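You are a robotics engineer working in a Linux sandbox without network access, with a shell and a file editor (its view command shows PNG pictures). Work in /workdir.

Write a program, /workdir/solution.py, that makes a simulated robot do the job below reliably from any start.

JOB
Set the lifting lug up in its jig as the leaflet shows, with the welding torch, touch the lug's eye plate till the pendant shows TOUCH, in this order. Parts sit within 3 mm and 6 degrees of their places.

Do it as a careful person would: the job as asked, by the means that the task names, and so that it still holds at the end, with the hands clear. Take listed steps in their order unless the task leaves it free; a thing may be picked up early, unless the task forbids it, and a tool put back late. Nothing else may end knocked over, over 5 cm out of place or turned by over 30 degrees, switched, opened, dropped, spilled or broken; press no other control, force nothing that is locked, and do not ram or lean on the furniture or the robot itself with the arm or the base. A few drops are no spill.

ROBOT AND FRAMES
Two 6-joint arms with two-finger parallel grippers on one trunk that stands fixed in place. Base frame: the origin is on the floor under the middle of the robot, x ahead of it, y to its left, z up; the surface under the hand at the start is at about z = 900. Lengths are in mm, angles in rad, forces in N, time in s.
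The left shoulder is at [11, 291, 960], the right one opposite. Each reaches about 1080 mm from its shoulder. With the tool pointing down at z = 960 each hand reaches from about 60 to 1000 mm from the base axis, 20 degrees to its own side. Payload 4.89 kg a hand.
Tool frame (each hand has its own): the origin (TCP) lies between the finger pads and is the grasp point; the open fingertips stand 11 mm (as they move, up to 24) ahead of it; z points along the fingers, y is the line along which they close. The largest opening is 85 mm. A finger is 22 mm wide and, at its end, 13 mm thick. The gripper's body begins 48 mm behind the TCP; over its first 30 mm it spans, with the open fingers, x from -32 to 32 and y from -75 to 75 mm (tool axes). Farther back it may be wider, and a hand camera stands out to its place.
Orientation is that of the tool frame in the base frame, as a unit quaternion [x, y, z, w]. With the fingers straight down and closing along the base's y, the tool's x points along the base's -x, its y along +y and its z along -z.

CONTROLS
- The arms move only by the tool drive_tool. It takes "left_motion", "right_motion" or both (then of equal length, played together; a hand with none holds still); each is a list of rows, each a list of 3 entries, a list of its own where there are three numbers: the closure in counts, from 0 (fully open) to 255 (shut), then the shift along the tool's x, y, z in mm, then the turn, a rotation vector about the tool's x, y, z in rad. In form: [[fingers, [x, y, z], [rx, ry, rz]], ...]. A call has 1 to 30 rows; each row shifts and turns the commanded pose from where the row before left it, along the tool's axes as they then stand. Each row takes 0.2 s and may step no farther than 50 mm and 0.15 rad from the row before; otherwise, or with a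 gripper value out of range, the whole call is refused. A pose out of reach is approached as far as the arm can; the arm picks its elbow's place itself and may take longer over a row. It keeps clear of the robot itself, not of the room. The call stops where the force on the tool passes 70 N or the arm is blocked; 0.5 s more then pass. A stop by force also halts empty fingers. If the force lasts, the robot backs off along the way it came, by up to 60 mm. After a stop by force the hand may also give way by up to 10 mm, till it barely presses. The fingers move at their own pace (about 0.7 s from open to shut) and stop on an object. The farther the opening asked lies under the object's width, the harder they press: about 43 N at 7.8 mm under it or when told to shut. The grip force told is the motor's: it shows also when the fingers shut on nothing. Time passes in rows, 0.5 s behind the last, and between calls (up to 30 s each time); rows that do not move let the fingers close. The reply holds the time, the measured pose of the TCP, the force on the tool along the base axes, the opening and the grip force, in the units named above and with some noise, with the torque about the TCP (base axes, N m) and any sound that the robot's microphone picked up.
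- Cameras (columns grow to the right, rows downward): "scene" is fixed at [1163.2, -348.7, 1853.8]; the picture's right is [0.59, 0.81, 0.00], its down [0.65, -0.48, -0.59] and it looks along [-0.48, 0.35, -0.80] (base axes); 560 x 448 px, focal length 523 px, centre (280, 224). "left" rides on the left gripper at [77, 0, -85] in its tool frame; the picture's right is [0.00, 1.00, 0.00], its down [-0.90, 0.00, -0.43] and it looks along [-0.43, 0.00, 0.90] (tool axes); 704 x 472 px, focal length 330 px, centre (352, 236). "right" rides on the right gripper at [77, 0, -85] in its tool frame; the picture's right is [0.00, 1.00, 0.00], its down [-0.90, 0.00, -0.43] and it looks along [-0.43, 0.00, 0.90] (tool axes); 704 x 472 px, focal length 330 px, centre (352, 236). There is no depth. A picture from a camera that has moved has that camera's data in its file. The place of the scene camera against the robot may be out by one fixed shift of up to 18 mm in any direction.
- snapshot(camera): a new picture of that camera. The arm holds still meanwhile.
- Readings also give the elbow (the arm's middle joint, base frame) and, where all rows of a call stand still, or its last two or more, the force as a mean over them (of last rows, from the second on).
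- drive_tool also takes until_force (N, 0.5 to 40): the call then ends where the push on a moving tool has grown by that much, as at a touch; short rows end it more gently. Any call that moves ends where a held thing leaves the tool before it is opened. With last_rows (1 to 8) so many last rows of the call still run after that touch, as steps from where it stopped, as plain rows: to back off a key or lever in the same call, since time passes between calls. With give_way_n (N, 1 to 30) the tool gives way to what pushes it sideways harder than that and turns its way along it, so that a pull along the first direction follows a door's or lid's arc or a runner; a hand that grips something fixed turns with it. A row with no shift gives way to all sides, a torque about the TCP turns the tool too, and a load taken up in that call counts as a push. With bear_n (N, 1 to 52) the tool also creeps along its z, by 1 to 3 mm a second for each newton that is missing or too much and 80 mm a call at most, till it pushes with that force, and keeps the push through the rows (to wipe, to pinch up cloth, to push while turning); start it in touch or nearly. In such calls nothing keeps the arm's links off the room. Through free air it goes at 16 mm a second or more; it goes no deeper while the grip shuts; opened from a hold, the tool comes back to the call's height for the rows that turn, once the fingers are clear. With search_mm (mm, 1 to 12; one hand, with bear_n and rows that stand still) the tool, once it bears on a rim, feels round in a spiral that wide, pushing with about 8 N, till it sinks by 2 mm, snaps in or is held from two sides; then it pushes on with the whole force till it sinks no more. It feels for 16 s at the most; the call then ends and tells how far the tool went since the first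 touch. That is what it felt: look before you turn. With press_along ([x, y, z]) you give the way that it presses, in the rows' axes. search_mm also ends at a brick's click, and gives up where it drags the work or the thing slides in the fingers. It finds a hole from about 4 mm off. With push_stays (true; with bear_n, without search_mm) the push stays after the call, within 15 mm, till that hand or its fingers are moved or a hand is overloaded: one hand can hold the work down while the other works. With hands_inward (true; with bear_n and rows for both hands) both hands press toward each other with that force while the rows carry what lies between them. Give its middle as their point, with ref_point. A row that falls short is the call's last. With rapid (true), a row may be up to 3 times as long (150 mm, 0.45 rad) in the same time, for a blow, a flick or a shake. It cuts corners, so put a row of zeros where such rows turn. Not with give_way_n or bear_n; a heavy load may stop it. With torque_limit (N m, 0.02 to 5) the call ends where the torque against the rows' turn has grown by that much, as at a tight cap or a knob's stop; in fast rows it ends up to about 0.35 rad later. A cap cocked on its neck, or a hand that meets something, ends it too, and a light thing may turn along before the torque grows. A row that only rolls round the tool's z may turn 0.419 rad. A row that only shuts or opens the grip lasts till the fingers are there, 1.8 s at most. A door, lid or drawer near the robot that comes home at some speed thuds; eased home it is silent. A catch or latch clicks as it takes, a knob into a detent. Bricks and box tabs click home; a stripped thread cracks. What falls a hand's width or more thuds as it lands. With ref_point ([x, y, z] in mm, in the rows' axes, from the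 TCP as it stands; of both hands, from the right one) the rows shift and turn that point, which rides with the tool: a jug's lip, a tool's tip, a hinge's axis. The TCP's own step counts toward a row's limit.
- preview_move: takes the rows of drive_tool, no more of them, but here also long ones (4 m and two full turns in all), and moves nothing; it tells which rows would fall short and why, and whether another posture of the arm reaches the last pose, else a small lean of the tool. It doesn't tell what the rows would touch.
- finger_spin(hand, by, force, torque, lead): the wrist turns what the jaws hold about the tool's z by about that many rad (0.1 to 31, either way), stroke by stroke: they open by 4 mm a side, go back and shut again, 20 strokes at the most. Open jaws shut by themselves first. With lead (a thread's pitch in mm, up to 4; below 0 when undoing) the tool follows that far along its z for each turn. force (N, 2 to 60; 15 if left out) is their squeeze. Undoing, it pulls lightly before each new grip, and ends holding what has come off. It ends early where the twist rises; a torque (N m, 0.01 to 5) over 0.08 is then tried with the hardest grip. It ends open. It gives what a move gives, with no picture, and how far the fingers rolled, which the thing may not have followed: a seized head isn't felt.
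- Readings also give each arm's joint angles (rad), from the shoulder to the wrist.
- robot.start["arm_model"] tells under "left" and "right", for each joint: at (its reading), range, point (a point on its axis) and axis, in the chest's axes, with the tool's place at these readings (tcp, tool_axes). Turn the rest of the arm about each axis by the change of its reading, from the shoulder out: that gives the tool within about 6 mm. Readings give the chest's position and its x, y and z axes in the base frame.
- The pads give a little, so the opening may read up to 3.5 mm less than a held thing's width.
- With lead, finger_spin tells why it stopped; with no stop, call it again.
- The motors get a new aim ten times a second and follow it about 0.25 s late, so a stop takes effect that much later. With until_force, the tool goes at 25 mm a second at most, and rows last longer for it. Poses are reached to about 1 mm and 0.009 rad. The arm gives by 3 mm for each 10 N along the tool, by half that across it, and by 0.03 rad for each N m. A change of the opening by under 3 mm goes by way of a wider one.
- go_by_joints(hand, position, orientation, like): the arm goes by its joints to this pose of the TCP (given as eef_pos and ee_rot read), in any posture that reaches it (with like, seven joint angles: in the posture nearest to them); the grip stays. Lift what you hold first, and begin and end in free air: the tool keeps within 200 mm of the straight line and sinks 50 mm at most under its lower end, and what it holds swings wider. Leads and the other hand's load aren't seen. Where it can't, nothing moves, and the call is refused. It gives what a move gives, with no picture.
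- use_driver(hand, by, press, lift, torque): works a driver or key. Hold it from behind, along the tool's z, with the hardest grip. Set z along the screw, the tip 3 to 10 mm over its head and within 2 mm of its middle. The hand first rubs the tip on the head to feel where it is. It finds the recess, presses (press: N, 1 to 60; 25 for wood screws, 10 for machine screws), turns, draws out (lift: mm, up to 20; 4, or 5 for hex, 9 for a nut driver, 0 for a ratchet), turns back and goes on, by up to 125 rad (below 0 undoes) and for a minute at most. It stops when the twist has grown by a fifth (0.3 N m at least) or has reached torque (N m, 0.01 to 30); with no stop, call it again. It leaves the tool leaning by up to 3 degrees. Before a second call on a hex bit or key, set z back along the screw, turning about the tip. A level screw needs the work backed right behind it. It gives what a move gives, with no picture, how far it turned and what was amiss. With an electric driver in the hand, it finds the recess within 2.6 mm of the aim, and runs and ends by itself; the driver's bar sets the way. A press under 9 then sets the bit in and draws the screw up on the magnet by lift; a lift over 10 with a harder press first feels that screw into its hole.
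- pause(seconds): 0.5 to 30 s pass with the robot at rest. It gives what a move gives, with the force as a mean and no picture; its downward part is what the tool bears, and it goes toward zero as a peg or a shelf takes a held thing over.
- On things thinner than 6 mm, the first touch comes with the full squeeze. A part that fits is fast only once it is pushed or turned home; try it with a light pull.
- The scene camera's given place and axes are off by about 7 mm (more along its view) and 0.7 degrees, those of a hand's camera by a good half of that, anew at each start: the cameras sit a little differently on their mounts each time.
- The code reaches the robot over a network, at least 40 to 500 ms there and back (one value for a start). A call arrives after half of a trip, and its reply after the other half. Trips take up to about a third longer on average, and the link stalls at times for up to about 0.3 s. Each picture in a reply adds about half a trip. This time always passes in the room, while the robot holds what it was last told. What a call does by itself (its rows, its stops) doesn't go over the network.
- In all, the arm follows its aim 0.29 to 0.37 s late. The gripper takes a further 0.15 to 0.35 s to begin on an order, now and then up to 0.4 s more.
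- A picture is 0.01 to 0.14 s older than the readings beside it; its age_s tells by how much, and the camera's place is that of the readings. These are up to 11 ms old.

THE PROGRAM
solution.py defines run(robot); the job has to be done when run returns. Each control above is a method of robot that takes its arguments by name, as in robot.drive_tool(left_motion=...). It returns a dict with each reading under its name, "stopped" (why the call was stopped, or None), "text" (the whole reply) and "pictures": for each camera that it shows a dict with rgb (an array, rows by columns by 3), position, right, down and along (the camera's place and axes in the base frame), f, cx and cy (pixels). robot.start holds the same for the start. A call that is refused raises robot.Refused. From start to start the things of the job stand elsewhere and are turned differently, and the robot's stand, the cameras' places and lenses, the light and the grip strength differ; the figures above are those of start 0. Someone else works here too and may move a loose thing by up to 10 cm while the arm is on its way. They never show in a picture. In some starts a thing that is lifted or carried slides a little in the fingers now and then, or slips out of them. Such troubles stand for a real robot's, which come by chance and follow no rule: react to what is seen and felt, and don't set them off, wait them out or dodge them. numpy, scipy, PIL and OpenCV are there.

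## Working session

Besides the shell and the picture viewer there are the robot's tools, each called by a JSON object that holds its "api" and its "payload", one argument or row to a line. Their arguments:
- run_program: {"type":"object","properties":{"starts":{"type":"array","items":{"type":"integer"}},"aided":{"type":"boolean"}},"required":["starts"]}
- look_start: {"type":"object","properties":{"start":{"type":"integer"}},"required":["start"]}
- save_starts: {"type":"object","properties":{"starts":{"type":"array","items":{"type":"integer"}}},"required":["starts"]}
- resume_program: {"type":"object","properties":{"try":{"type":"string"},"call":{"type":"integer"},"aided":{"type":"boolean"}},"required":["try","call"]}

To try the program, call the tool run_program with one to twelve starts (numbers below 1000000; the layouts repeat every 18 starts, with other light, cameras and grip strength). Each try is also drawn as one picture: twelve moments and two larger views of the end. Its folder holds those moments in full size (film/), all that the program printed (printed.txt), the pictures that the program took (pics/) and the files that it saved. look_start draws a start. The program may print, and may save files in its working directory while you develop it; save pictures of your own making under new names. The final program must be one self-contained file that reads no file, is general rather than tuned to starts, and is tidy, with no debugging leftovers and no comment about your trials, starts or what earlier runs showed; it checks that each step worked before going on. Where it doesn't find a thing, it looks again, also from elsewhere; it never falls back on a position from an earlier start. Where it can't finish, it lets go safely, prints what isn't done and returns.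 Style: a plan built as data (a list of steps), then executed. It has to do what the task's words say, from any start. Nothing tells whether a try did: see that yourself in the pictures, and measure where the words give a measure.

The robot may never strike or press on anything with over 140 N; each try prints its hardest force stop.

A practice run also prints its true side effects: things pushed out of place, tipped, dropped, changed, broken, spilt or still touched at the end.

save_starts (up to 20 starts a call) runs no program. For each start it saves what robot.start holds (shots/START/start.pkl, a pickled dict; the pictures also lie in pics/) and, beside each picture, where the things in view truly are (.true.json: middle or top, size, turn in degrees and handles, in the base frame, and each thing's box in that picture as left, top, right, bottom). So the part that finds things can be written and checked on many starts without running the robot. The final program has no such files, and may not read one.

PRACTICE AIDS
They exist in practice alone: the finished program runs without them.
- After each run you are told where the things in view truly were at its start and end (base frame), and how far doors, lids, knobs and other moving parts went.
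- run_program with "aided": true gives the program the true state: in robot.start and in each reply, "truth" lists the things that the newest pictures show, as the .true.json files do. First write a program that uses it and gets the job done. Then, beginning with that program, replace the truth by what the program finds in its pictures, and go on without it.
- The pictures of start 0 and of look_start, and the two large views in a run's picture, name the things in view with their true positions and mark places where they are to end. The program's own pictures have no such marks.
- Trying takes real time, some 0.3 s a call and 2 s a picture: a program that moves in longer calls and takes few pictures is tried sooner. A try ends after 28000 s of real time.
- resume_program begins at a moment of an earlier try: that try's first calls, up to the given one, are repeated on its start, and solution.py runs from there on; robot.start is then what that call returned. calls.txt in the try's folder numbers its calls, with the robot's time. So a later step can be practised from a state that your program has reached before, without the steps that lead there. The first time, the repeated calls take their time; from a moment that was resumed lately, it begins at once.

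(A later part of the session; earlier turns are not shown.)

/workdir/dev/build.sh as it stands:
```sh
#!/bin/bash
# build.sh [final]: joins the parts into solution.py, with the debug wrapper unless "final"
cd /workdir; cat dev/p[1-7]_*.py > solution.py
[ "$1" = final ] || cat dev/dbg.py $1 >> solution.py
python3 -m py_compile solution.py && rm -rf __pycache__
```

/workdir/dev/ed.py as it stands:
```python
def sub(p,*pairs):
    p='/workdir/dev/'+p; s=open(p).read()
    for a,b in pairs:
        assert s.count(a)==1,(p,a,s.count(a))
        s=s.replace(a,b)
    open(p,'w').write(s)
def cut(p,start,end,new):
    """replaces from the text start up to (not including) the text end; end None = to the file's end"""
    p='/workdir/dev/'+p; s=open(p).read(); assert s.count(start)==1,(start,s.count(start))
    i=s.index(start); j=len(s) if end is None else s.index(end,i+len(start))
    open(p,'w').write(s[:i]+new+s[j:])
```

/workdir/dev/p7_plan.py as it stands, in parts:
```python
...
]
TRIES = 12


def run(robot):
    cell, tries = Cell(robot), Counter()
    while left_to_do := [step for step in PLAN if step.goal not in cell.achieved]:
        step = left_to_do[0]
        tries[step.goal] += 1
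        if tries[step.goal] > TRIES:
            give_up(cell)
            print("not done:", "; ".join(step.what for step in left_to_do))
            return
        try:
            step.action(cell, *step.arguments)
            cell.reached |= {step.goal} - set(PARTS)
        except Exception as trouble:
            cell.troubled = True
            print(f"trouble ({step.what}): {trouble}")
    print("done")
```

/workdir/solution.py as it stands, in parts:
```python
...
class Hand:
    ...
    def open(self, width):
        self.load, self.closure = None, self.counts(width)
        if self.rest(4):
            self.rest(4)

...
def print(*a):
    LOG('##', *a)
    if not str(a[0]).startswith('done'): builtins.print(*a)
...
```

```bash
cd /workdir; for d in runs/04[012]_*; do echo "$d $(tail -1 $d/calls.txt | cut -c1-60) | $(grep -h '^calls' $d/printed.txt) | troubles $(grep -c '^trouble' $d/printed.txt)"; done; for d in runs/039* runs/038*; do echo "$d $(tail -1 $d/calls.txt | cut -c1-60) | $(grep -h '^calls' $d/printed.txt) | troubles $(grep -c '^trouble' $d/printed.txt)"; done; cat dev/p6_torch.py
```

```text
runs/040_start5001 201 532.6 s snapshot | calls 201 pics 37 real 842 cpu 125 | troubles 0
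runs/040_start5002 211 521.4 s snapshot | calls 211 pics 37 real 814 cpu 84 | troubles 0
runs/040_start5003 280 629.4 s snapshot | calls 280 pics 49 real 994 cpu 99 | troubles 2
runs/040_start5004 212 494.9 s snapshot | calls 212 pics 37 real 774 cpu 83 | troubles 0
runs/040_start5055 174 414.0 s snapshot | calls 174 pics 37 real 672 cpu 96 | troubles 0
runs/040_start6000 192 532.0 s snapshot | calls 192 pics 47 real 833 cpu 138 | troubles 1
runs/040_start6001 244 619.2 s snapshot | calls 244 pics 58 real 933 cpu 133 | troubles 1
runs/040_start6003 230 677.6 s snapshot | calls 230 pics 53 real 1007 cpu 187 | troubles 1
runs/041_start500 271 685.0 s drive_tool | calls 271 pics 62 real 990 cpu 129 | troubles 0
runs/041_start5008 196 514.9 s snapshot | calls 196 pics 37 real 794 cpu 78 | troubles 0
runs/041_start501 274 746.8 s drive_tool | calls 274 pics 62 real 1042 cpu 149 | troubles 0
runs/041_start502 268 683.6 s drive_tool | calls 268 pics 62 real 1011 cpu 123 | troubles 0
runs/041_start503 287 780.5 s drive_tool | calls 287 pics 70 real 1110 cpu 159 | troubles 1
runs/041_start504 267 688.2 s drive_tool | calls 267 pics 62 real 1017 cpu 122 | troubles 0
runs/041_start6002 254 699.4 s snapshot | calls 254 pics 50 real 948 cpu 157 | troubles 1
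runs/041_start6005 220 576.3 s snapshot | calls 220 pics 54 real 877 cpu 175 | troubles 1
runs/042_start1302 293 745.8 s snapshot | calls 293 pics 73 real 945 cpu 197 | troubles 2
runs/042_start1305 372 952.0 s snapshot | calls 372 pics 79 real 1229 cpu 230 | troubles 2
runs/042_start505 270 702.2 s drive_tool | calls 270 pics 62 real 950 cpu 138 | troubles 0
runs/042_start506 266 682.4 s drive_tool | calls 266 pics 62 real 890 cpu 135 | troubles 0
runs/042_start507 275 688.0 s drive_tool | calls 275 pics 62 real 943 cpu 135 | troubles 0
runs/042_start508 348 989.9 s drive_tool | calls 348 pics 83 real 1255 cpu 213 | troubles 1
runs/042_start509 277 802.5 s drive_tool | calls 277 pics 65 real 1010 cpu 144 | troubles 0
runs/042_start510 353 991.6 s drive_tool | calls 353 pics 85 real 1231 cpu 188 | troubles 1
runs/039_start431 1169 5468.9 s drive_tool | calls 1169 pics 382 real 8980 cpu 3791 | troubles 14
runs/038_start414 434 1252.2 s drive_tool | calls 434 pics 100 real 1605 cpu 165 | troubles 2
runs/038_start415 272 647.2 s drive_tool | calls 272 pics 62 real 944 cpu 87 | troubles 0
runs/038_start416 267 655.3 s drive_tool | calls 267 pics 65 real 937 cpu 98 | troubles 0
runs/038_start417 305 753.8 s drive_tool | calls 305 pics 74 real 1049 cpu 118 | troubles 1
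runs/038_start421 317 846.4 s drive_tool | calls 317 pics 73 real 1190 cpu 148 | troubles 0
runs/038_start424 278 650.4 s drive_tool | calls 278 pics 66 real 935 cpu 97 | troubles 0
runs/038_start429 1300 5142.3 s drive_tool | calls 1300 pics 457 real 8609 cpu 3257 | troubles 20
runs/038_start431 460 1415.4 s drive_tool | calls 460 pics 152 real 1781 cpu 379 | troubles 12


# ---------------------------------------------------------------- steps: the torch

# The handle lies beyond both arms' reach in places, so the right hand lifts the torch by its neck and gives
# the handle to the left. The lift follows the pull of the cable: it is given in the frame of the torch where
# it lies, as places of the neck's bend with a share of the roll, and the tail keeps pointing at CABLE.
BEND = np.array([-163.0, 9.5, 0.0])
CABLE = np.array([195.0, -55.0, -27.0])
LIFT = [((-194, 56, 43), 0), ((-224, 120, 113), 0.2), ((-250, 206, 173), 0.6), ((-256, 329, 193), 1)]
NECK_GRASP = Grasp(back(pointing(BEND + (2.5, -1.7, 0), -35, 30), finger_reach(17) - 11), 18, 40, 0)
# The neck creeps toward the fingertips while it rolls in them, so it is taken deeper where the bench allows it.
DEEP_NECK_GRASP = NECK_GRASP.pose @ pose(z=6)
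HANDLE_GRASPS = [Grasp(back(pointing((20, 0, 0), 0, lean), 5), 36, 85, 0) for lean in (-5, -10, 0, -15, 10, 20)]
GENTLY, STAND_OFF = dict(step=12, turn=3), 55


def lifted(home, roll=10):
    """The torch's poses on its way from where it lies to where it is handed over."""
    way = []
    for point, share in LIFT:
        tail = unit(CABLE - point)
        way.append(home @ pose(*point, heading(tail), -np.degrees(np.arcsin(tail[2])), -roll * share) @ pose(*-BEND))
    return way


def measure_torch(hand, views, swings=()):
    """Finds how the torch sits in this hand; it is also tried swung about the nozzle by these angles."""
    guesses = hunt(TORCH, hand.held, views, hand.pose @ pose(z=10), (4, 1.5, 4, 7, 8, 3))
    T, score = best_fit(TORCH, [hand.held, *guesses], views, ASKEW, hand.cell.things())
    turns_about_nozzle = [twist(np.r_[0, 0, 0, unit(WIRE_TIP - BEND) * np.radians(angle)]) for angle in swings]
    swung = [T @ pose(*BEND) @ turn @ pose(*-BEND) for turn in turns_about_nozzle]
    T, score = max((T, score), best_fit(TORCH, swung, views, ASKEW, hand.cell.things()), key=lambda f: f[1])
    if score < 0.5:
        raise Failed("the torch was not seen in the hand")
    hand.note_hold(T)


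def wait_for_torch(cell, way):
    """Brings the left hand to a place over the hand-over that is out of the right arm's way."""
    left, handle = cell.left, way[-1][:3, 3]
    spots = [pointing(handle + (x, y, z), heading(way[-1][:3, 0]), lean)
             for z, y, x, lean in itertools.product((230, 190), (70, 110, 150), (50, 0, -50), (0, 15, 30))]
    spots = [W for W in spots if left.reaches(W) and left.leeway(W) > 20
             and min(left.gap_to_other(W, T @ NECK_GRASP.pose) for T in way) > 30]
    if not spots:
        raise Failed("there is no place for the left hand to wait")
    left.closure = 0
    left.travel(next(filter(left.route, spots[:8]), spots[0]))


def room_for_both(cell, T, tool):
    """The room for the arms with the torch at T, the right hand at its neck and the left one at this pose."""
    left, right, neck = cell.left, cell.right, T @ NECK_GRASP.pose
    reserves = [823 - hand.posture(back(P, STAND_OFF))[1] for hand, P in ((left, tool), (right, neck))]
    apart_by = [right.gap_to_other(back(neck, d), tool) - 10 for d in (0, STAND_OFF)]
    return min(left.gap(tool, cell.things(), enough=35), *apart_by, *reserves) if left.reaches(tool) else -99


def close_in(hand, T, where):
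    """Brings the open fingers round the torch, which the other hand holds."""
    if hand.move(T, step=4, turn=2, until_force=6) or apart(hand.pose, T)[0] > 6:
        hand.move(back(hand.pose, STAND_OFF))
        raise Failed(f"something is in the way at the torch's {where}")


def take_torch(cell):
    """Lifts the torch by its neck and passes its handle to the left hand."""
    right, left = cell.right, cell.left
    if not right.load:
        left.travel(PARKED)
        cell.locate("pendant")
        cell.locate("torch")
        if cell.torch_home is None:
            cell.torch_home = cell.poses["torch"]
        way = lifted(cell.torch_home)
        wait_for_torch(cell, way)
        left.look()
        with suppress(Failed):
            calibrate(left.sightings, cell.grid)
        pick(cell, "torch", NECK_GRASP)
        right.go(*(T @ NECK_GRASP.pose for T in way), **GENTLY)
    views = [left.look(), right.look()]
    measure_torch(right, views)
    for _ in range(3):
        g = max(HANDLE_GRASPS, key=lambda g: room_for_both(cell, right.held, right.held @ g.pose))
        left.go(back(right.held @ g.pose, STAND_OFF), step=25)
        views.append(left.look())
        measure_torch(right, views, range(-42, 43, 6))
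        if apart(left.pose, back(right.held @ g.pose, STAND_OFF))[0] < 20:
            break
    close_in(left, right.held @ g.pose, "handle")
    cell.handover = right.held
    left.grip(Load(TORCH, inv(left.pose) @ right.held, g.width, "torch"))
    right.open(60)
    right.move(back(right.pose, STAND_OFF), step=20)
    measure_torch(left, [right.look(), left.look()])


def choose_touch(cell, poses):
    """The torch's pose with the wire on the eye plate, close to one of these poses; and the plate's normal there."""
    left, eye, best = cell.left, cell.poses["eye plate"], (-0.9, None, None)
    lug = [(SHAPES[name], cell.poses[name]) for name in ("jig", *PARTS) if name in cell.poses]
    spokes = prism(circle(1.0, n=9, end=180), 1, 0)
    spots = [(22 * s, s) for s in spokes] + [(18 * s + 3 * n, n) for s in spokes for n in prism([(0, 0)], 1, -1, 1)]
    for P, (point, normal) in itertools.product(poses, spots):
        T = shifted(P, put(eye, point + 48 * UP) - put(P, WIRE_TIP))
        normal, tool = eye[:3, :3] @ normal, left.holding(T)
        if (T[:3, :3] @ (WIRE_TIP - BEND)) @ normal < 0 and left.reaches(shifted(tool, 15 * (normal + UP))):
            tried = sum(apart(pose(*put(T, WIRE_TIP)), spot)[0] < 6 for spot in cell.missed)
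            cost = apart(poses[0], T)[1] / 50 + apart(P, shifted(T, 15 * normal))[0] / 300 + min(tried, 2) / 4
            room = clearance([(TORCH, shifted(T, by)) for by in (0, 15 * normal, 15 * normal + 20 * UP)], lug, 5) / 5
            if room - cost > best[0]:
                room = min(room, left.gap(tool, cell.things(), enough=22) / 22)
                best = max(best, (room - cost if room > 0 else -1, T, normal), key=lambda b: b[0])
    if best[1] is None:
        raise Failed("there is no room to bring the torch to the eye plate")
    return best[1:]


def shows_touch(cell):
    """Looks for the word on the pendant's display, seen straight on at four pixels to a mm."""
    view, = cell.inspect(DISPLAY, cell.poses["pendant"], ["pendant"], 200, 1)
    x, y = np.meshgrid(np.arange(-42, 42, 0.25), np.arange(20, -20, -0.25))
    display = sample(view.soft[..., 1], view.project(put(cell.poses["pendant"], np.dstack([x, y, 67 + 0 * x]))))
    word = cv2.putText(np.zeros((90, 320), np.uint8), "TOUCH", (10, 70), cv2.FONT_HERSHEY_SIMPLEX, 2.4, 1, 7)
    left, top, width, height = cv2.boundingRect(word)
    word = cv2.resize(-np.float32(word[top:top + height, left:left + width]), (193, 38), interpolation=cv2.INTER_AREA)
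    word = cv2.GaussianBlur(word, (0, 0), 2)
    return max(cv2.matchTemplate(display, w, cv2.TM_CCOEFF_NORMED).max() for w in (word, word[::-1, ::-1])) > 0.62


def stand_aside(cell):
    cell.right.closure = 0
    cell.right.travel(watching(cell.lug[:3, 3] - [0, 230, 0], 400, 60, 15))


def hover_torch(cell, T):
    """Brings the torch to this pose and measures where it really is, since the cable turns it in the fingers."""
    left = cell.left
    stand_aside(cell)
    tool = left.holding(T)
    left.go(placed(tool, np.r_[tool[:2, 3], max(tool[2, 3], left.pose[2, 3])]), tool, **GENTLY)
    views = cell.inspect(NOZZLE, left.held, distance=200)
    measure_torch(left, views)
    if not cell.still_there("jig", views, [(TORCH, left.held)]):
        left.go(left.holding(left.held @ pose(pitch=8)), **GENTLY)
        cell.check_lug()
        raise Failed("the jig is no longer where it was")


def aim_torch(cell):
    """Brings the wire before the eye plate; gives the point to touch and the plate's normal there."""
    top = put(cell.poses["eye plate"], 85 * UP)
    level = [pose(*top, heading(cell.torch_home[:3, 0]) - yaw, roll=-roll) @ pose(*-WIRE_TIP)
             for yaw, roll in itertools.product((37, 31, 44, 52), (24, 16, 32))]
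    T, normal = choose_touch(cell, level)
    hover_torch(cell, shifted(T, 15 * normal) @ pose(pitch=8))
    for _ in range(2):
        hover_torch(cell, shifted(T, 15 * normal))
        T, normal = choose_touch(cell, [cell.left.held])
        if apart(cell.left.held, shifted(T, 15 * normal))[0] < 12:
            break
    return put(T, WIRE_TIP), normal


def touch_eye_plate(cell):
    """Sets the wire on the eye plate, measuring where it is after each step, till the pendant shows TOUCH."""
    left = cell.left
    point, normal = aim_torch(cell)
    cell.missed.append(pose(*point))
    over = lambda height: shifted(left.pose, point + height * normal - put(left.held, WIRE_TIP))
    left.go(over(15), step=4)
    for height in (5, -1.5, -2, -3):
        left.move(over(height), step=1, until_force=3)
        left.rest(5)
        if touched := height < 0 and shows_touch(cell):
            left.rest(10)
            break
        measure_torch(left, cell.inspect(NOZZLE, left.held, distance=200))
    left.go(over(15), step=4)
    left.go(left.holding(left.held @ pose(pitch=8)), **GENTLY)
    if not touched:
        raise Failed("the pendant did not show TOUCH")


def hand_torch_back(cell):
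    """Holds the torch out about where it was handed over, and the right hand takes its neck."""
    right, left = cell.right, cell.left
    room, middle = lambda T: room_for_both(cell, T, left.holding(T)), cell.handover[:3, 3]
    offers = [placed(pose(yaw=yaw) @ cell.handover @ pose(pitch=-dip), middle + (0, -aside, up))
              for aside, up, dip, yaw in itertools.product((0, 25, 50), (0, 25), (5, 10), (3, 8))]
    for _ in range(3):
        stand_aside(cell)
        left.go(left.holding(max(offers, key=room)), **GENTLY)
        measure_torch(left, [*cell.inspect(NOZZLE, left.held, distance=220), left.look()])
        if room(left.held) > 15:
            break
    T, right.closure = left.held @ DEEP_NECK_GRASP, right.counts(60)
    right.travel(back(T, STAND_OFF))
    right.settle(back(T, 35), 1.2)
    close_in(right, T, "neck")
    right.grip(Load(TORCH, inv(right.pose) @ left.held, NECK_GRASP.width, "torch"))
    left.open(85)
    left.move(back(left.pose, STAND_OFF), step=15)


def lay_torch(cell, way):
    """The right hand takes the torch this way and lays it down where it lay, allowing for the cable's swing."""
    right, home = cell.right, cell.torch_home @ pose(y=14)
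    right.go(*(T @ NECK_GRASP.pose for T in [*way, shifted(home, 15 * UP)]), **GENTLY)
    right.move(shifted(home, UP) @ NECK_GRASP.pose, step=2, until_force=8)
    right.open(NECK_GRASP.opening)
    right.go(back(right.pose, 60), step=15)
    right.closure = 0
    cell.poses["torch"] = home


def put_torch_back(cell):
    """Gives the neck back to the right hand, which lays the torch down; sets it right if it lies askew."""
    way = lifted(cell.torch_home)
    if cell.left.load:
        hand_torch_back(cell)
        wait_for_torch(cell, way)
    if cell.right.load:
        roll = -Rotation.from_matrix(cell.right.held[:3, :3]).as_euler("ZYX", degrees=True)[2]
        lay_torch(cell, lifted(cell.torch_home, roll)[::-1])
    cell.left.travel(PARKED)
    for _ in range(3):
        cell.locate("torch")
        if np.less(apart(cell.poses["torch"], cell.torch_home), (30, 20)).all():
            return
        pick(cell, "torch", NECK_GRASP)
        lay_torch(cell, [shifted(cell.right.held, 30 * UP)])
    raise Failed("the torch does not lie where it lay")


def finish(cell):
    cell.check_lug()
    cell.right.travel(CLEAR)


def give_up(cell):
    """Puts down whatever is still held, and takes the hands clear."""
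    for _ in range(3):
        with suppress(Exception):
            if load := cell.left.load or cell.right.load:
                put_torch_back(cell) if load.name == "torch" else set_down(cell, load.name)
    for hand in (cell.right, cell.left):
        with suppress(Exception):
            if hand.load:
                lower = (shifted(hand.pose, -UP * d) for d in range(0, 500, 5))
                hand.move(*itertools.takewhile(lambda T: hand.gap(T, cell.things()) > 5, lower), until_force=8)
                hand.open(85)
                hand.go(back(hand.pose, 40), step=8)
        with suppress(Exception):
            hand.travel(PARKED if hand is cell.left else CLEAR)
```

```bash
cd /workdir; cat dev/p3_motion.py
```

```text
# ---------------------------------------------------------------- moving

SHUT = 255
LENS = pose(77, 0, -85)
STEEPEST = 58


class Dropped(Failed):
    """The held thing has left the fingers."""


def pointing(point, yaw, lean=0.0, roll=0.0):
    """A tool pose with the fingers down, leaning toward the yaw's direction and rolled about it."""
    return pose(*point, yaw) @ pose(roll=-roll) @ pose(pitch=180 - lean)


def watching(point, distance, yaw, tilt):
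    """The tool pose from which its camera sees the point above the fingers."""
    return pointing(point, yaw, tilt - 13) @ pose(pitch=-13) @ pose(z=-distance) @ pose(pitch=13) @ inv(LENS)


def back(T, distance):
    return T @ pose(z=-distance)


def slant(T):
    """The tool's angle from pointing straight down."""
    return np.degrees(np.arccos(np.clip(-T[2, 2], -1, 1)))


def righted(T, limit=0):
    """The tool pose turned toward pointing down, till it slants by this angle at most."""
    turn = unit(np.cross(T[:3, 2], -UP)) * np.radians(max(0, slant(T) - max(limit, 0)))
    return placed(twist(np.r_[0, 0, 0, turn]) @ T, T[:3, 3])


class Hand:
    """One arm with its gripper and camera."""

    def __init__(self, cell, side):
        self.cell, self.side = cell, side
        self.mirror = np.array([1.0, 1.0 if side == "right" else -1.0, 1.0])
        self.closure = self.counts(self.width)
        self.load = None
        self.mount, self.sightings = np.zeros(6), []

    def reading(self, name):
        return self.cell.readings[f"{self.side}_{name}"]

    @property
    def pose(self):
        return twist(np.r_[self.reading("eef_pos"), Rotation.from_quat(self.reading("ee_rot")).as_rotvec()])

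    @property
    def width(self):
        return self.reading("width")

    @property
    def force(self):
        return np.array(self.reading("contact_force"))

    @property
    def other(self):
        return self.cell.left if self is self.cell.right else self.cell.right

    @property
    def held(self):
        """Where the held thing is."""
        return self.pose @ self.load.pose

    def holding(self, T):
        """The tool pose that puts the held thing at T."""
        return T @ inv(self.load.pose)

    def note_hold(self, T):
        self.load = self.load._replace(pose=inv(self.pose) @ T)

    @staticmethod
    def counts(width):
        return int(np.clip(round(3 * (85 - width)), 0, SHUT))

    def posture(self, T):
        """For a tool pose: balls (middle, radius) that fill the arm, its stretch and its wrist's angle."""
        x, y, z = (T[:3, :3] * self.mirror[:, None] * self.mirror).T
        base, wrist = np.array([60.0, -420.0, 960.0]), T[:3, 3] * self.mirror - 242 * z
        swing = heading(wrist - base) - np.degrees(np.arcsin(min(1, 134 / norm((wrist - base)[:2]))))
        out, side = pose(yaw=swing)[:3, :2].T
        link = unit(np.cross(z, side))
        forearm = wrist - 100 * link - 134 * side
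        stretch = norm(forearm - base)
        rise = np.arctan2((forearm - base)[2], (forearm - base) @ out) + np.arccos(
            np.clip((stretch ** 2 + 425 ** 2 - 392 ** 2) / (850 * stretch), -1, 1))
        elbow = base + 425 * (np.cos(rise) * out + np.sin(rise) * UP)
        links = [(base + 138 * side, elbow + 138 * side, 58), (elbow, elbow + 150 * side, 62), (elbow, forearm, 46),
                 (forearm - 10 * side, forearm + 134 * side, 46), (wrist - 120 * link, wrist, 46),
                 (wrist - 25 * z, wrist + 110 * z, 44)]
        balls = np.vstack([np.c_[np.linspace(a, b, int(norm(b - a) / 30) + 2) * self.mirror,
                                 np.full(int(norm(b - a) / 30) + 2, r)] for a, b, r in links])
        return balls, stretch, self.mirror[1] * np.degrees(np.arctan2(-link @ y, -link @ x))

    def reaches(self, T):
        _, stretch, angle = self.posture(T)
        return 220 < stretch < 803 and abs(angle) < 171 and slant(T) < STEEPEST

    def bulk(self, T):
        """Balls that fill the arm and the hand; the robot keeps a wider berth round the upper arm."""
        hand = np.array([[80, 0, -99, 30], [-44, 0, -108, 28], [0, 55, -50, 24], [0, -55, -50, 24],
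                         [0, 55, -80, 24], [0, -55, -80, 24], [0, 0, -75, 38], [0, 0, -10, 28]], float)
        arm = self.posture(T)[0]
        arm[arm[:, 3] > 50, 3] += 25
        return np.vstack([arm, np.c_[put(T, hand[:, :3]), hand[:, 3]]])

    def gap(self, T, obstacles, width=None, load=None, enough=30.0):
        """The room between the arm at this pose, with what it holds, and the obstacles."""
        bodies = [(gripper(round(self.width if width is None else width)), T), (CAMERA_BODY, T)]
        if load:
            bodies.append((load.shape, T @ load.pose))
        balls = self.posture(T)[0]
        arm = [(shape.distance(put(inv(P), balls[:, :3])) - balls[:, 3]).min() for shape, P in obstacles]
        return clearance(bodies, obstacles, min([enough, *arm]))

    def gap_to_other(self, T, other_at=None):
        a, b = self.bulk(T), self.other.bulk(self.other.pose if other_at is None else other_at)
        return (norm(a[:, None, :3] - b[:, :3], axis=2) - a[:, 3:] - b[:, 3]).min()

    def leeway(self, T):
        """The room at this pose from the things on the bench, the other arm and what that holds."""
        carried = [(self.other.load.shape, self.other.held)] if self.other.load else []
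        return min(self.gap(T, self.cell.things() + carried, load=self.load), self.gap_to_other(T) - 15)

    def line(self, A, B, step, turn):
        """Poses along a straight line; the tool turns the way that keeps the wrist in its range."""
        angles = np.unwrap([self.posture(between(A, B, s))[2] for s in np.linspace(0, 1, 7)], period=360)
        extra = 360 * round((angles[-1] - self.posture(B)[2]) / 360)
        at = lambda s: between(A, B, s) @ pose(yaw=extra * s)
        angle = max(apart(at(s), at(s + 0.1))[1] for s in np.arange(10) / 10) * 10
        n = int(max(apart(A, B)[0] / step, angle / turn)) + 1
        return [at(s) for s in np.linspace(0, 1, n + 1)]

    def drive(self, steps, **options):
        """Plays these shifts and turns; tells whether something stopped them."""
        rows = [[self.closure, v[:3].tolist(), v[3:].tolist()] for v in steps]
        for first in range(0, len(rows), 30):
            reply = self.cell.call("drive_tool", **{self.side + "_motion": rows[first:first + 30]}, **options)
            if self.load and self.width < self.load.width - max(3.5, 0.3 * self.load.width):
                self.cell.lost_at = put(self.held, self.load.shape.middle)
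                self.open(self.load.width + 10)
                raise Dropped("the thing slipped out of the fingers")
            if reply["stopped"]:
                return True
        return False

    def rest(self, rows=3, **options):
        return self.drive(np.zeros((rows, 6)), **options)

    def feel(self):
        """The mean force on the tool at rest."""
        self.cell.call("pause", seconds=1)
        return np.array(self.reading("mean force"))

    def press(self, direction, force, rows=10):
        """Pushes gently this way while giving way to all sides."""
        self.rest(rows, bear_n=force, give_way_n=1.5, press_along=(direction @ self.pose[:3, :3]).tolist())

    def hemmed_in(self, direction):
        """Whether the held thing, eased off what it stands on, meets something when moved a little this way."""
        eased = shifted(self.pose, (1.2 + 0.3 * np.clip(self.force[2], 1, 10)) * UP)
        self.move(eased)
        met = self.move(shifted(eased, 3 * direction), step=0.5, until_force=2.5)
        self.move(eased)
        return met

    def move(self, *way, step=45.0, turn=7.5, **options):
        """Goes through these poses in straight lines; tells whether something stopped it."""
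        poses = [self.pose]
        for T in way:
            poses += self.line(poses[-1], T, step, turn)[1:]
        steps = [untwist(inv(a) @ b) for a, b in zip(poses, poses[1:])]
        return self.drive(steps + [np.zeros(6)] * 2, **options)

    def go(self, *way, **options):
        """Moves through free air."""
        if self.move(*way, **options) or apart(self.pose, way[-1])[0] > 20:
            raise Failed(f"the {self.side} arm did not get where it was sent")

    def settle(self, T, within=0.7):
        for _ in range(4):
            distance, angle = apart(self.pose, T)
            if distance < within and angle < 0.7 * within:
                break
            self.move(between(self.pose, T, 0.8))

    def passable(self, way, needed):
        """Whether the arm can go through these poses with this much room."""
        A = self.pose
        longest, steepest = max(808, self.posture(A)[1] + 0.5), max(STEEPEST, slant(A)) + 5
        poses = (P for a, b in zip([A, *way], way) for P in self.line(a, b, 20, 10)[1:])
        return all(self.posture(P)[1] < longest and slant(P) < steepest and self.leeway(P) > needed for P in poses)

    def route(self, T):
        """A free way to T, or None."""
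        A = self.pose
        needed = min(15, self.leeway(A) - 1, self.leeway(T) - 1)
        raised = lambda P, z: shifted(P, UP * max(0, z - P[2, 3]))
        aside = self.mirror * [400, -250, 1250]
        ways = [[raised(A, z), raised(T, z), T] for z in (0, 1050, 1110, 1200, 1300)]
        for z in (1110, 1250):
            up, over = raised(A, z), raised(T, z)
            ways += [[up, righted(up), righted(over), over, T], [up, raised(back(T, 70), z), back(T, 70), T],
                     [up, placed(righted(A), aside), placed(righted(T), aside), over, T]]
        detours = [shifted(P, by) for P in (T, A) for by in prism(circle(90, n=8), 2, 80)]
        ways += [[raised(A, via[2, 3] - 30), via, T] for via in detours if self.reaches(via)]
        return next((way for way in ways if self.passable(way, needed)), None)

    def sidestep(self):
        """Moves a little way toward where there is more room and the arm is less stretched."""
        A, needed = self.pose, self.leeway(self.pose) - 2
        ease = lambda T: self.leeway(T) + (min(self.gap_to_other(T), 120) - slant(T) - max(self.posture(T)[1], 760)) / 4
        shifts = [50 * unit(np.array(d)) for d in itertools.product((-1, 0, 1), (-1, 0, 1), (0, 1)) if any(d)]
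        spots = [shifted(P, by) for P in (A, righted(A, slant(A) - 12)) for by in shifts]
        for T in sorted(spots, key=ease, reverse=True):
            if self.passable([T], needed):
                self.move(T, step=15, until_force=10)
                return

    def travel(self, T):
        for _ in range(3):
            if way := self.route(T):
                self.go(*way, step=30 if self.load else 45)
                return
            self.sidestep()
        raise Failed(f"there is no free way for the {self.side} arm")

    def open(self, width):
        self.load, self.closure = None, self.counts(width)
        if self.rest(4):
            self.rest(4)

    def shut(self):
        self.closure = SHUT
        self.rest(5)

    def grip(self, load):
        """Shuts on a thing; opens again and backs off if it is not between the fingers."""
        opening = self.width
        self.shut()
        if abs(self.width - load.width) > 3:
            self.open(opening)
            self.go(back(self.pose, 50))
            raise Failed(f"the {self.side} hand did not catch hold")
        self.load = load._replace(width=self.width)

    def look(self):
        picture = self.cell.call("snapshot", camera=self.side)["pictures"][self.side]
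        hands = [(gripper(round(h.width)), h.pose) for h in (self.cell.right, self.cell.left)]
        view = View(picture, self.mount, hands)
        if len(self.sightings) < 12 and not self.load:
            self.sightings.append((view, bench_holes(view)))
        return view
```

```bash
cd /workdir; python3 - <<'E'
exec(open('dev/ed.py').read())
sub('p7_plan.py',
 ("TRIES = 12\n", "# How often a step is tried, and how often once the job has taken longer than so many seconds.\nTRIES, LATE_TRIES, LATE = 12, 3, 2400\n"),
 ("if tries[step.goal] > TRIES:", 'if tries[step.goal] > (TRIES if cell.readings["time"] < LATE else LATE_TRIES):'))
E
dev/build.sh final; tail -25 solution.py; wc -l solution.py
python3 - <<'E'
import ast,re,collections
src=open('/workdir/solution.py').read()
t=ast.parse(src)
defs=[]
for n in ast.walk(t):
    if isinstance(n,(ast.FunctionDef,ast.ClassDef)): defs.append(n.name)
for n in t.body:
    if isinstance(n,ast.Assign):
        for x in ast.walk(n.targets[0]):
            if isinstance(x,ast.Name): defs.append(x.id)
    if isinstance(n,(ast.Import,ast.ImportFrom)):
        defs+= [a.asname or a.name for a in n.names]
print('unused', [d for d in defs if len(re.findall(r'\b'+re.escape(d)+r'\b',src))<2])
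print('long', [i+1 for i,l in enumerate(src.splitlines()) if len(l)>125])
for w in ('truth','open(','pickle','print(','trial','start 0','debug','TODO','earlier run'):
    print(w,[l.strip()[:90] for l in src.splitlines() if w in l and 'hand.open' not in l and '.open(' not in l])
E
```

```text
    Step("torch", "take the torch", take_torch, ()),
    Step("touch", "touch the eye plate till the pendant shows TOUCH", touch_eye_plate, ()),
    Step("torch back", "put the torch back", put_torch_back, ()),
    Step("clear", "look the lug over and take the hands clear", finish, ()),
]
# How often a step is tried, and how often once the job has taken longer than so many seconds.
TRIES, LATE_TRIES, LATE = 12, 3, 2400


def run(robot):
    cell, tries = Cell(robot), Counter()
    while left_to_do := [step for step in PLAN if step.goal not in cell.achieved]:
        step = left_to_do[0]
        tries[step.goal] += 1
        if tries[step.goal] > (TRIES if cell.readings["time"] < LATE else LATE_TRIES):
            give_up(cell)
            print("not done:", "; ".join(step.what for step in left_to_do))
            return
        try:
            step.action(cell, *step.arguments)
            cell.reached |= {step.goal} - set(PARTS)
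        except Exception as trouble:
            cell.troubled = True
            print(f"trouble ({step.what}): {trouble}")
    print("done")
2033 solution.py
unused ['run']
long [217]
truth []
open( ['def open(self, width):']
pickle []
print( ['print("not done:", "; ".join(step.what for step in left_to_do))', 'print(f"trouble ({step.what}): {trouble}")', 'print("done")']
trial []
start 0 []
debug []
TODO []
earlier run []
```

```bash
cd /workdir; cat dev/p2_vision.py
```

```text
# ---------------------------------------------------------------- seeing

# How far an edge is looked for in the rounds of a fit (pixels), by how well the thing's place is known.
NEAR = (4, 3, 2, 2, 1.5)
MIDDLING = (6, *NEAR)
FAR = (10, 8, *MIDDLING)


class View:
    """A picture with its camera; mount is the camera's correction, shared by its pictures."""

    def __init__(self, picture, mount, hiders):
        self.rgb = np.ascontiguousarray(picture["rgb"], np.uint8)
        self.f = picture["f"]
        self.centre = np.array([picture["cx"], picture["cy"]]) - 0.5
        self.size = np.array(self.rgb.shape[1::-1])
        self.given = np.eye(4)
        axes = np.array([picture[k] for k in ("right", "down", "along")], float).T
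        self.given[:3] = np.c_[Rotation.from_matrix(axes).as_matrix(), picture["position"]]
        self.mount, self.hiders = mount, hiders
        self.soft = cv2.GaussianBlur(self.rgb.astype(np.float32) + 30, (0, 0), 0.7)
        self.glare = cv2.erode(np.float32(self.rgb.min(2) > 240), np.ones((5, 5)))
        self.heed = np.float32(1)

    def camera(self):
        return self.given @ twist(self.mount)

    def project(self, points):
        q = put(inv(self.camera()), points)
        return q[..., :2] / np.maximum(q[..., 2:], 1.0) * self.f + self.centre

    def ray(self, pixels):
        flat = (np.asarray(pixels, float) - self.centre) / self.f
        return np.insert(flat, 2, 1.0, axis=-1) @ self.camera()[:3, :3].T

    def on_level(self, pixels, z):
        eye, rays = self.camera()[:3, 3], self.ray(pixels)
        return eye + rays * (z - eye[2]) / np.minimum(rays[..., 2:], -1e-3)

    def inside(self, pixels, margin=3):
        return ((pixels > margin) & (pixels < self.size - 1 - margin)).all(-1)

    def sees(self, points, others=()):
        eye, pixels = self.camera()[:3, 3], self.project(points)
        seen = self.inside(pixels) & (sample(self.glare, pixels) < 0.5)
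        for shape, T in [*self.hiders, *others]:
            if seen.any():
                seen[seen] = ~shape.hides(put(inv(T), points[seen]), put(inv(T), eye))
        return seen

    def edges(self, shape, T, others=(), whole=False):
        """The shape's visible edge points, their pixels, normals and lengths in the picture.
        With whole, only what the shape itself hides is left out."""
        eye = put(inv(T), self.camera()[:3, 3])
        front1, front2 = ((n * (eye - shape.points)).sum(1) > 0 for n in (shape.n1, shape.n2))
        shown = ((front1 != front2) | (shape.sharp & front1)) & (shape.length > 0)
        shown[shown] = ~shape.hides(shape.points[shown], eye)
        if not whole:
            shown[shown] = self.sees(put(T, shape.points[shown]), others)
        points = shape.points[shown]
        pixels = self.project(put(T, points))
        along = self.project(put(T, points + shape.along[shown])) - pixels
        return points, pixels, unit(along[:, ::-1] * [-1, 1]), norm(along, axis=1) * shape.length[shown]

    def overlook(self, things):
        """Takes the weight off the hands, and most of it off the bench's holes and the edges of these things."""
        coarse = np.dstack(np.meshgrid(*(np.arange(4, n, 8) for n in self.size)))
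        free = self.sees(self.on_level(coarse.reshape(-1, 2), BENCH)).reshape(coarse.shape[:2])
        self.heed = cv2.resize(cv2.erode(np.float32(free), None), self.size)
        for hole in bench_holes(self):
            cv2.circle(self.heed, np.int32(hole + 0.5), int(11 * self.scale(self.on_level(hole, BENCH))), 0.3, -1)
        for shape, T in things:
            _, pixels, normals, length = self.edges(shape, T, things)
            for pixel, half in zip(pixels, normals[:, ::-1] * [-0.5, 0.5] * length[:, None]):
                cv2.line(self.heed, np.int32(pixel - half + 0.5), np.int32(pixel + half + 0.5), 0.3, 4)
        self.field.cache_clear()

    def news(self, old, moved):
        """Marks what differs from an older picture from the same spot, but for the hands and the moved things."""
        ground = self.on_level(np.dstack(np.meshgrid(*map(np.arange, self.size))), BENCH + 15)
        pair = np.log(self.soft), np.log(sample(old.soft, old.project(ground)))
        ranks = [np.percentile(p[::4, ::4], np.arange(1, 100, 4), axis=(0, 1)).T for p in pair]
        changed = True
        for (a, b), (ranks_a, ranks_b) in zip((pair, pair[::-1]), (ranks, ranks[::-1])):
            a = np.float32(np.dstack([np.interp(a[..., c], ranks_a[c], ranks_b[c]) for c in range(3)]))
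            b = np.float32(b.clip(ranks_b[:, 0], ranks_b[:, -1]))
            changed &= np.maximum(a - cv2.dilate(b, None), cv2.erode(b, None) - a).max(2) > 0.06
        marks = np.float32(changed)
        for shape, T in [*moved, *self.hiders, *old.hiders]:
            for corners in (put(T, c) for c in shape.corners):
                if put(inv(self.camera()), corners)[:, 2].min() > 10:
                    outline = cv2.convexHull(np.int32(self.project(corners)))
                    cv2.polylines(cv2.fillConvexPoly(marks, outline, 0), [outline], True, 0, 12)
        return cv2.morphologyEx(marks, cv2.MORPH_OPEN, np.ones((2, 2)))

    def grain(self, blur):
        """The direction of the picture's edges, as a field of doubled angles."""
        return self.field(round(blur * 4 + 0.4) / 4)

    @lru_cache(16)
    def field(self, blur):
        gx, gy = (cv2.Sobel(self.soft, -1, *d, scale=1 / 8) / self.soft for d in ((1, 0), (0, 1)))
        xx, yy, xy = (gx * gx).mean(2), (gy * gy).mean(2), (gx * gy).mean(2)
        field = np.dstack([xx - yy, 2 * xy]) * (self.heed / (xx + yy + 0.025 ** 2))[..., None]
        field = cv2.GaussianBlur(field, (0, 0), blur)
        field[[0, -1]] = field[:, [0, -1]] = 0
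        return field

    def scale(self, point):
        """Pixels to a mm at this point."""
        return self.f / norm(point - self.camera()[:3, 3])

    def match(self, shape, attitude, places, blur, count=90):
        """How well the shape, at this attitude and each of these places, lies on the picture's edges."""
        camera, middle = self.camera(), places.mean(0)
        points, weights = self.pattern(shape, shifted(attitude, middle), count=count, whole=True)
        x, y, z = (np.float32(put(inv(camera), places).T)[..., None]
                   + np.float32(put(attitude, points) @ camera[:3, :3]).T[:, None])
        u, v = (q / z.clip(1) * np.float32(self.f) + np.float32(c) for q, c in zip((x, y), self.centre))
        return cv2.remap(self.grain(blur), u, v, cv2.INTER_LINEAR).reshape(len(places), -1) @ np.float32(weights)

    def pattern(self, shape, T, others=(), count=90, whole=False):
        """Evenly spread points of the shape's visible edges, and weights to match them with the grain."""
        points, _, normals, length = self.edges(shape, T, others, whole)
        if len(points) < 12:
            return shape.points[:1], np.zeros(2)
        pick = np.searchsorted(length.cumsum(), (np.arange(count) + 0.5) / count * length.sum())
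        nx, ny = normals[pick].T
        return points[pick], np.c_[nx * nx - ny * ny, 2 * nx * ny].ravel() * np.sqrt(length.sum())

    def coloured(self, colour):
        """The pixels of this colour, measured against the picture's usual colour."""
        rgb = self.soft - 29
        lit = rgb[abs(rgb.mean(2) - 140) < 80]
        cast = np.median(lit / lit.mean(1, keepdims=True), axis=0)
        hue, saturation, value = cv2.split(cv2.cvtColor(rgb / cast, cv2.COLOR_RGB2HSV))
        low, high = colour.hue
        mask = ((hue - low) % 360 <= high - low) & (saturation >= colour.vivid) & (value > colour.bright)
        return cv2.morphologyEx(np.uint8(mask), cv2.MORPH_OPEN, np.ones((5, 5)))


def sample(image, pixels):
    flat = pixels.reshape(-1, 2).astype(np.float32)
    rows = np.resize(flat, (len(flat) // 1024 + 1, 1024, 2))
    values = cv2.remap(image, rows, None, cv2.INTER_LINEAR, borderMode=cv2.BORDER_REPLICATE)
    return values.reshape(-1, *image.shape[2:])[:len(flat)].reshape(*pixels.shape[:-1], *image.shape[2:])


def nearest_edges(view, pixels, normals, reach):
    """How far along each normal the likeliest edge lies (pixels), and how clear it is (0 to 1)."""
    t = np.arange(-reach - 1, reach + 1.1, 0.5)
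    line = pixels[:, None] + t[:, None] * normals[:, None]
    aside = normals[:, None, ::-1] * [-0.7, 0.7]
    profile = (sample(view.soft, line + aside) + sample(view.soft, line - aside)) / 2
    slope = norm(profile[:, 2:] - profile[:, :-2], axis=2) / norm(profile.mean(1), axis=1)[:, None]
    before, here, after, t = slope[:, :-2], slope[:, 1:-1], slope[:, 2:], t[2:-2]
    clear = here ** 2 / (here ** 2 + 0.025 ** 2) * ((here >= before) & (here > after))
    best = np.arange(len(pixels)), (clear * here ** 0.3 * np.exp(-0.5 * (t / reach) ** 2)).argmax(1)
    fine = (after - before)[best] / np.maximum((2 * here - before - after)[best], 1e-6) / 4
    return t[best[1]] + fine.clip(-0.3, 0.3), clear[best]


def fit(shape, T, views, slack, others=(), reaches=MIDDLING):
    """Moves the shape onto the pictures' edges; slack is how far it may be off along and about
    its axes. Gives the pose and the share of its edges that were found."""
    start, score = T, 0.0
    slack = np.r_[slack[:3], np.radians(slack[3:])] + 1e-5
    nudges = np.diag([0.1] * 3 + [1e-3] * 3)
    for reach in reaches:
        rows = []
        for view in views:
            points, pixels, normals, length = view.edges(shape, T, others)
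            if len(points):
                moved = [((view.project(put(T @ twist(n), points)) - pixels) * normals).sum(1) / n.sum()
                         for n in nudges]
                rows.append(np.column_stack([*moved, *nearest_edges(view, pixels, normals, reach), length]))
        if not rows:
            return T, 0.0
        rows = np.vstack(rows)
        J, (off, clear, length) = rows[:, :6], rows[:, 6:].T
        step, gone = np.zeros(6), untwist(inv(start) @ T)
        for scale in np.linspace(reach, reach / 3, 5):
            w = clear * length / 8 / (1 + ((off - J @ step) / scale) ** 2) ** 2
            step = np.linalg.solve((J.T * w) @ J + np.diag(slack ** -2), J.T @ (w * off) - gone / slack ** 2)
        T = T @ twist(step)
        score = (clear * np.exp(-0.5 * (off - J @ step) ** 2)) @ length / (length.sum() + 20)
    return T, score


def best_fit(shape, guesses, views, slack, others=(), reaches=MIDDLING):
    return max((fit(shape, T, views, slack, others, reaches) for T in guesses), key=lambda f: f[1], default=(None, 0))


def search(shape, view, places, attitudes, step, keep=5):
    """The poses, of all these places and attitudes, that lie best on the picture's edges."""
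    blur, found = 0.4 * step * view.scale(places.mean(0)), []
    cells = np.unique((places[:, :2] - places[:, :2].min(0)) // 180, axis=0, return_inverse=True)[1].ravel()
    for cell, attitude in itertools.product(range(cells.max() + 1), attitudes):
        group = places[cells == cell]
        scores = view.match(shape, attitude, group, blur)
        found.append((scores.max(), shifted(attitude, group[scores.argmax()])))
    best = []
    for _, T in sorted(found, key=lambda f: -f[0]):
        if len(best) < keep and all(np.hypot(*apart(T, other)) > 15 for other in best):
            best.append(T)
    return best


def hunt(shape, T, views, about, spread, others=(), tries=8000):
    """The poses that lie best on the pictures' edges, of ever more narrowly sampled shifts and turns of T.
    These are along and about the axes of the pose about."""
    rng, best = np.random.default_rng(0), np.zeros((1, 6))
    spread = np.r_[spread[:3], np.radians(spread[3:])]
    patterns = [view.pattern(shape, T, others) for view in views]

    def agreement(moves, blur):
        turned, scores = Rotation.from_rotvec(-moves[:, 3:]).as_matrix(), 0
        for view, (points, weights) in zip(views, patterns):
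            scale = view.scale(np.median(put(T, points), axis=0))
            pixels = view.project(put(about, put(inv(about) @ T, points) @ turned + moves[:, None, :3]))
            scores += sample(view.grain(blur * scale), pixels).reshape(len(moves), -1) @ weights * np.sqrt(scale)
        return scores

    for narrow, blur in ((1, 2.0), (0.4, 1.2), (0.2, 0.8), (0.1, 0.5)):
        moves = np.resize(best, (tries, 6)) + rng.normal(size=(tries, 6)) * spread * narrow
        scores = np.concatenate([agreement(some, blur) for some in np.split(moves, tries // 1000)])
        best = moves[np.argsort(-scores)[:int(80 * narrow)]]
    return [about @ twist(v) @ inv(about) @ T for v in best[::3]]


def unlikeliness(shape, T, things):
    """How far a pose is from resting on these things, by sinking in or by hovering."""
    return max(0, abs(clearance([(shape, T)], things, 10)) - 2)


def rested(shape, T, things, flat):
    """A measured pose, made to lie flat if it nearly does, and set on what is under it."""
    middle, up = put(T, shape.middle), max((T[:3, :3] @ A[2, :3] for A in flat), key=lambda up: up[2])
    if up[2] > np.cos(np.radians(6)):
        T = pose(*middle) @ twist(np.r_[0, 0, 0, np.cross(up, UP)]) @ pose(*-middle) @ T
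    rise = min(np.arange(-2, 2.1, 0.25), key=lambda z: abs(clearance([(shape, shifted(T, z * UP))], things)) + abs(z) / 3)
    return shifted(T, rise * UP)


def rummage(shape, attitudes, views, things, middle, radius, step, keep):
    """The best poses, with their scores, of a thing that rests somehow near this point of the bench."""
    n, rises, found, tried = int(radius / step), np.arange(-14, 19, step), [], []
    middle = middle + 14 * UP
    grid = step * np.dstack([*np.mgrid[-n:n + 1, -n:n + 1][::-1], np.zeros((2 * n + 1, 2 * n + 1))])
    for view in views:
        view.overlook(things)
    # A raised place looks like the place behind it on the level that is searched.
    eyes = [view.camera()[:3, 3] - middle for view in views]
    behind = [np.float32(np.vstack([eye + (grid - eye) * eye[2] / (eye[2] - rise) for rise in rises])[..., :2]) / step + n
              for eye in eyes]
    for attitude in attitudes:
        flat = [view.match(shape, attitude, middle + grid.reshape(-1, 3), 0.4 * step * view.scale(middle), 48)
                for view in views]
        scores = sum(cv2.remap(f.reshape(grid.shape[:2]), b, None, cv2.INTER_LINEAR) for f, b in zip(flat, behind))
        scores = scores.reshape(-1, *grid.shape[:2])
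        peaks = np.argwhere(scores == maximum_filter(scores, (3, 9, 9)))
        found += [(scores[k, i, j], shifted(attitude, middle + grid[i, j] + rises[k] * UP))
                  for k, i, j in peaks[np.argsort(-scores[tuple(peaks.T)])[:12]]]
    for _, T in sorted(found, key=lambda f: -f[0]):
        close = [P for P in tried if norm(put(T, shape.middle) - put(P, shape.middle)) < shape.radius]
        if (len(tried) < keep and len(close) < max(2, 250 / radius) and all(np.hypot(*apart(T, P)) > 20 for P in close)
                and unlikeliness(shape, T, things) < shape.radius / 7):
            tried.append(T)
    return sorted((refine(shape, T, views, things) for T in tried), key=lambda f: -f[1])


def refine(shape, T, views, things):
    """The pose of a loose thing from a rough guess, and its score."""
    guesses = hunt(shape, T, views, pose(*put(T, shape.middle)), (2.5, 2.5, 3, 9, 9, 6), things, 2000)
    T, score = best_fit(shape, guesses[:2], views, (4, 4, 4, 8, 8, 8), things, NEAR)
    seen, whole = (sum(view.edges(shape, T, things, w)[3].sum() for view in views) for w in (False, True))
    return T, score * min(1, 2 * seen / whole) - 0.04 * unlikeliness(shape, T, things)


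def novelties(marked, middle):
    """The places round this point of the bench that the marks in these pictures point to, the likeliest first."""
    offsets = np.moveaxis(np.mgrid[-400:401:5, -400:401:5, 4:65:10], 0, -1)
    places, votes = middle + offsets, np.zeros(offsets.shape[:-1])
    for view, marks in marked:
        pixels = view.project(places)
        votes += sample(cv2.GaussianBlur(marks, (0, 0), 7 * view.scale(middle)), pixels) * view.inside(pixels)
    votes *= (1 - norm(offsets * [1, 1, 3], axis=-1) / 800) * (places[..., 0] > 300)
    peaks = (votes == maximum_filter(votes, (15, 15, 13))) & (votes > 0.1)
    return places[peaks][np.argsort(-votes[peaks])]


def bench_holes(view):
    """The pixels of the middles of the round holes in the bench."""
    grey = view.soft.mean(2)
    corner = view.on_level(view.centre, BENCH) - [330, 330, 0]
    ground = corner + 1.5 * np.dstack([*np.mgrid[:440, :440], np.zeros((440, 440))])
    flat = np.log(sample(grey, view.project(ground)))
    spokes, t = prism(circle(1.0, n=24), 2, 0.0), np.linspace(-3, 3, 25)
    solve = np.linalg.pinv(np.c_[spokes[:, :2], np.ones(24)])
    r, holes = 1.5 * np.hypot(*np.mgrid[-9:10, -9:10]), []
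    for radius in (4.1, 8.5):
        disc, ring = (np.float32(m / m.sum()) for m in (r < radius - 0.5, abs(r - radius - 3.5) < 1.5))
        rim = cv2.filter2D(flat, -1, ring)
        spread = np.sqrt(abs(cv2.filter2D(flat * flat, -1, ring) - rim * rim))
        dark = rim - cv2.filter2D(flat, -1, disc) - 3 * spread
        middles = ground[(dark == cv2.dilate(dark, np.ones((11, 11)))) & (dark > 0.12)]
        if not len(middles):
            continue
        for _ in range(3):
            pixels = view.project(middles[:, None, None] + spokes[:, None] * (radius + t)[:, None])
            rise = np.gradient(sample(grey, pixels), axis=2)
            w = (rise - 0.6 * rise.max(2, keepdims=True)).clip(0) + 1e-9
            edge = (w * t).sum(2) / w.sum(2)
            change = edge @ solve.T
            middles[:, :2] += change[:, :2]
        ragged = (edge - change[:, :2] @ spokes[:, :2].T).std(1)
        good = (ragged < 0.3) & (abs(change[:, 2]) < 1.2) & view.inside(pixels).all((1, 2))
        holes += list(view.project(middles[good]))
    return np.reshape(holes, (-1, 2))


def calibrate(sightings, grid=None):
    """Corrects a camera's mount so that the holes in its pictures fall on one square grid.
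    Gives the grid's pose, which is also fitted unless it is given."""
    sightings = [(view, holes) for view, holes in sightings if len(holes) > 3]
    if not sightings:
        raise Failed("the holes of the bench were not seen")
    mount, known = sightings[0][0].mount, grid is not None
    if not known:
        view, holes = max(sightings, key=lambda s: len(s[1]))
        points = view.on_level(holes, BENCH)
        phase = lambda yaw: np.exp(2j * np.pi * put(pose(yaw=-yaw), points)[:, :2] / HOLE_PITCH).mean(0)
        yaw = max(np.arange(-45, 45, 0.5), key=lambda a: abs(phase(a)).sum())
        grid = pose(yaw=yaw) @ pose(*np.angle(phase(yaw)) * HOLE_PITCH / 2 / np.pi, BENCH)
        grid = grid @ pose(*np.round(put(inv(grid), points.mean(0)) / HOLE_PITCH) * HOLE_PITCH)
    prior = np.array([8, 8, 8, 0.02, 0.02, 0.02] + ([1e-3] * 3 + [1e-6] if known else [30, 30, 1, 0.1]))
    x = np.r_[mount, 0, 0, 0, 0]
    moved = lambda v: grid @ twist(np.r_[v[6:9], 0, 0, v[9]])

    def misses(v):
        mount[:] = v[:6]
        return np.concatenate([(view.project(put(moved(v), n)) - holes).ravel()
                               for (view, holes), n in zip(sightings, nodes)] + [0.2 * v / prior])

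    for scale in (3.0, 1.0, 0.4):
        nodes = [np.round(put(inv(moved(x)), view.on_level(holes, BENCH)) / HOLE_PITCH) * HOLE_PITCH
                 for view, holes in sightings]
        x = least_squares(misses, x, loss="cauchy", f_scale=scale, x_scale=prior).x
    if np.median(abs(misses(x))) > 0.8:
        mount[:] = 0
        raise Failed("the camera could not be calibrated on the bench")
    return moved(x)


def turns(step, span=360, **lean):
    return [pose(yaw=yaw, **lean) for yaw in np.arange(0, span, step)]


def lying(shape, step, *ways):
    """The attitudes of a shape that rests on the origin at each of these pitches and rolls, turned all round."""
    attitudes = [A for pitch, roll in ways for A in turns(step, pitch=pitch, roll=roll)]
    return [shifted(A, -np.r_[put(A, shape.middle)[:2], put(A, shape.skin)[:, 2].min()]) for A in attitudes]


def tumbled(shape):
    """Attitudes all round."""
    return lying(shape, 20, *((pitch, roll) for pitch in range(-80, 81, 20)
                              for roll in np.linspace(0, 360, int(15 * np.cos(np.radians(pitch))) + 1, endpoint=False)))


Colour = namedtuple("Colour", "hue vivid bright")
YELLOW, WOOD, GREEN = Colour((42, 66), 0.45, 60), Colour((22, 55), 0.1, 110), Colour((60, 100), 0.5, 50)
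COPPER, BLUISH, PALE = Colour((15, 40), 0.4, 60), Colour((200, 235), 0.18, 70), Colour((0, 360), 0.0, 130)

# How to find a thing: a point of it with its colour and height over the bench, the attitudes and the
# spacing of the places that are tried, how far these may be off, and the score that is asked.
Kind = namedtuple("Kind", "shape point colour height attitudes step slack good")
FLAT, ASKEW = (6, 6, 0.3, 0.05, 0.05, 6), (15, 15, 15, 10, 6, 6)
TIPPED = turns(8, 180) + turns(8, roll=27) + turns(8, pitch=18)
KINDS = {
    "jig": Kind(JIG, (0, 46, 92), YELLOW, 92, turns(5), 5, FLAT, 0.62),
    "board": Kind(BOARD, (0, 45, 8), WOOD, 8, turns(4), 6, FLAT, 0.5),
    "pendant": Kind(PENDANT, (-4, 6, 67), GREEN, 67, turns(5), 5, FLAT, 0.55),
    "torch": Kind(TORCH, (-208, 54, 0), COPPER, 17, turns(3), 4, (6, 6, 1, 3, 1, 6), 0.55),
    "leaflet": Kind(LEAFLET, (170, 40, 3), PALE, 3, turns(5), 12, (12, 12, 0.3, 0.05, 0.05, 4), 0.45),
    "steel angle": Kind(ANGLE, (0, -40, 9), BLUISH, 9, turns(5), 8, FLAT, 0.55),
    "pad": Kind(PAD, (22, 0, 4), BLUISH, 20, TIPPED, 4, (6, 6, 8, 15, 15, 6), 0.6),
}


def find(kind, views, level, others=(), near=None):
    """The best poses of a thing in these pictures, with their scores. It is searched for in the first."""
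    view = views[0]
    mask = cv2.dilate(view.coloured(kind.colour), np.ones((7, 7)))
    places = view.on_level(np.argwhere(mask)[:, ::-1], level + kind.height)
    middle, radius = near or (view.camera()[:3, 3], 550)
    places = places[norm((places - middle)[:, :2], axis=1) < radius]
    if not len(places):
        return []
    places[:, :2] = np.round(places[:, :2] / kind.step) * kind.step
    attitudes = [A @ pose(*np.negative(kind.point)) for A in kind.attitudes]
    guesses = search(kind.shape, view, np.unique(places.round(3), axis=0), attitudes, kind.step)
    reaches = (kind.step + 2, 5, *NEAR)
    return sorted((fit(kind.shape, T, views, kind.slack, others, reaches) for T in guesses), key=lambda f: -f[1])
```

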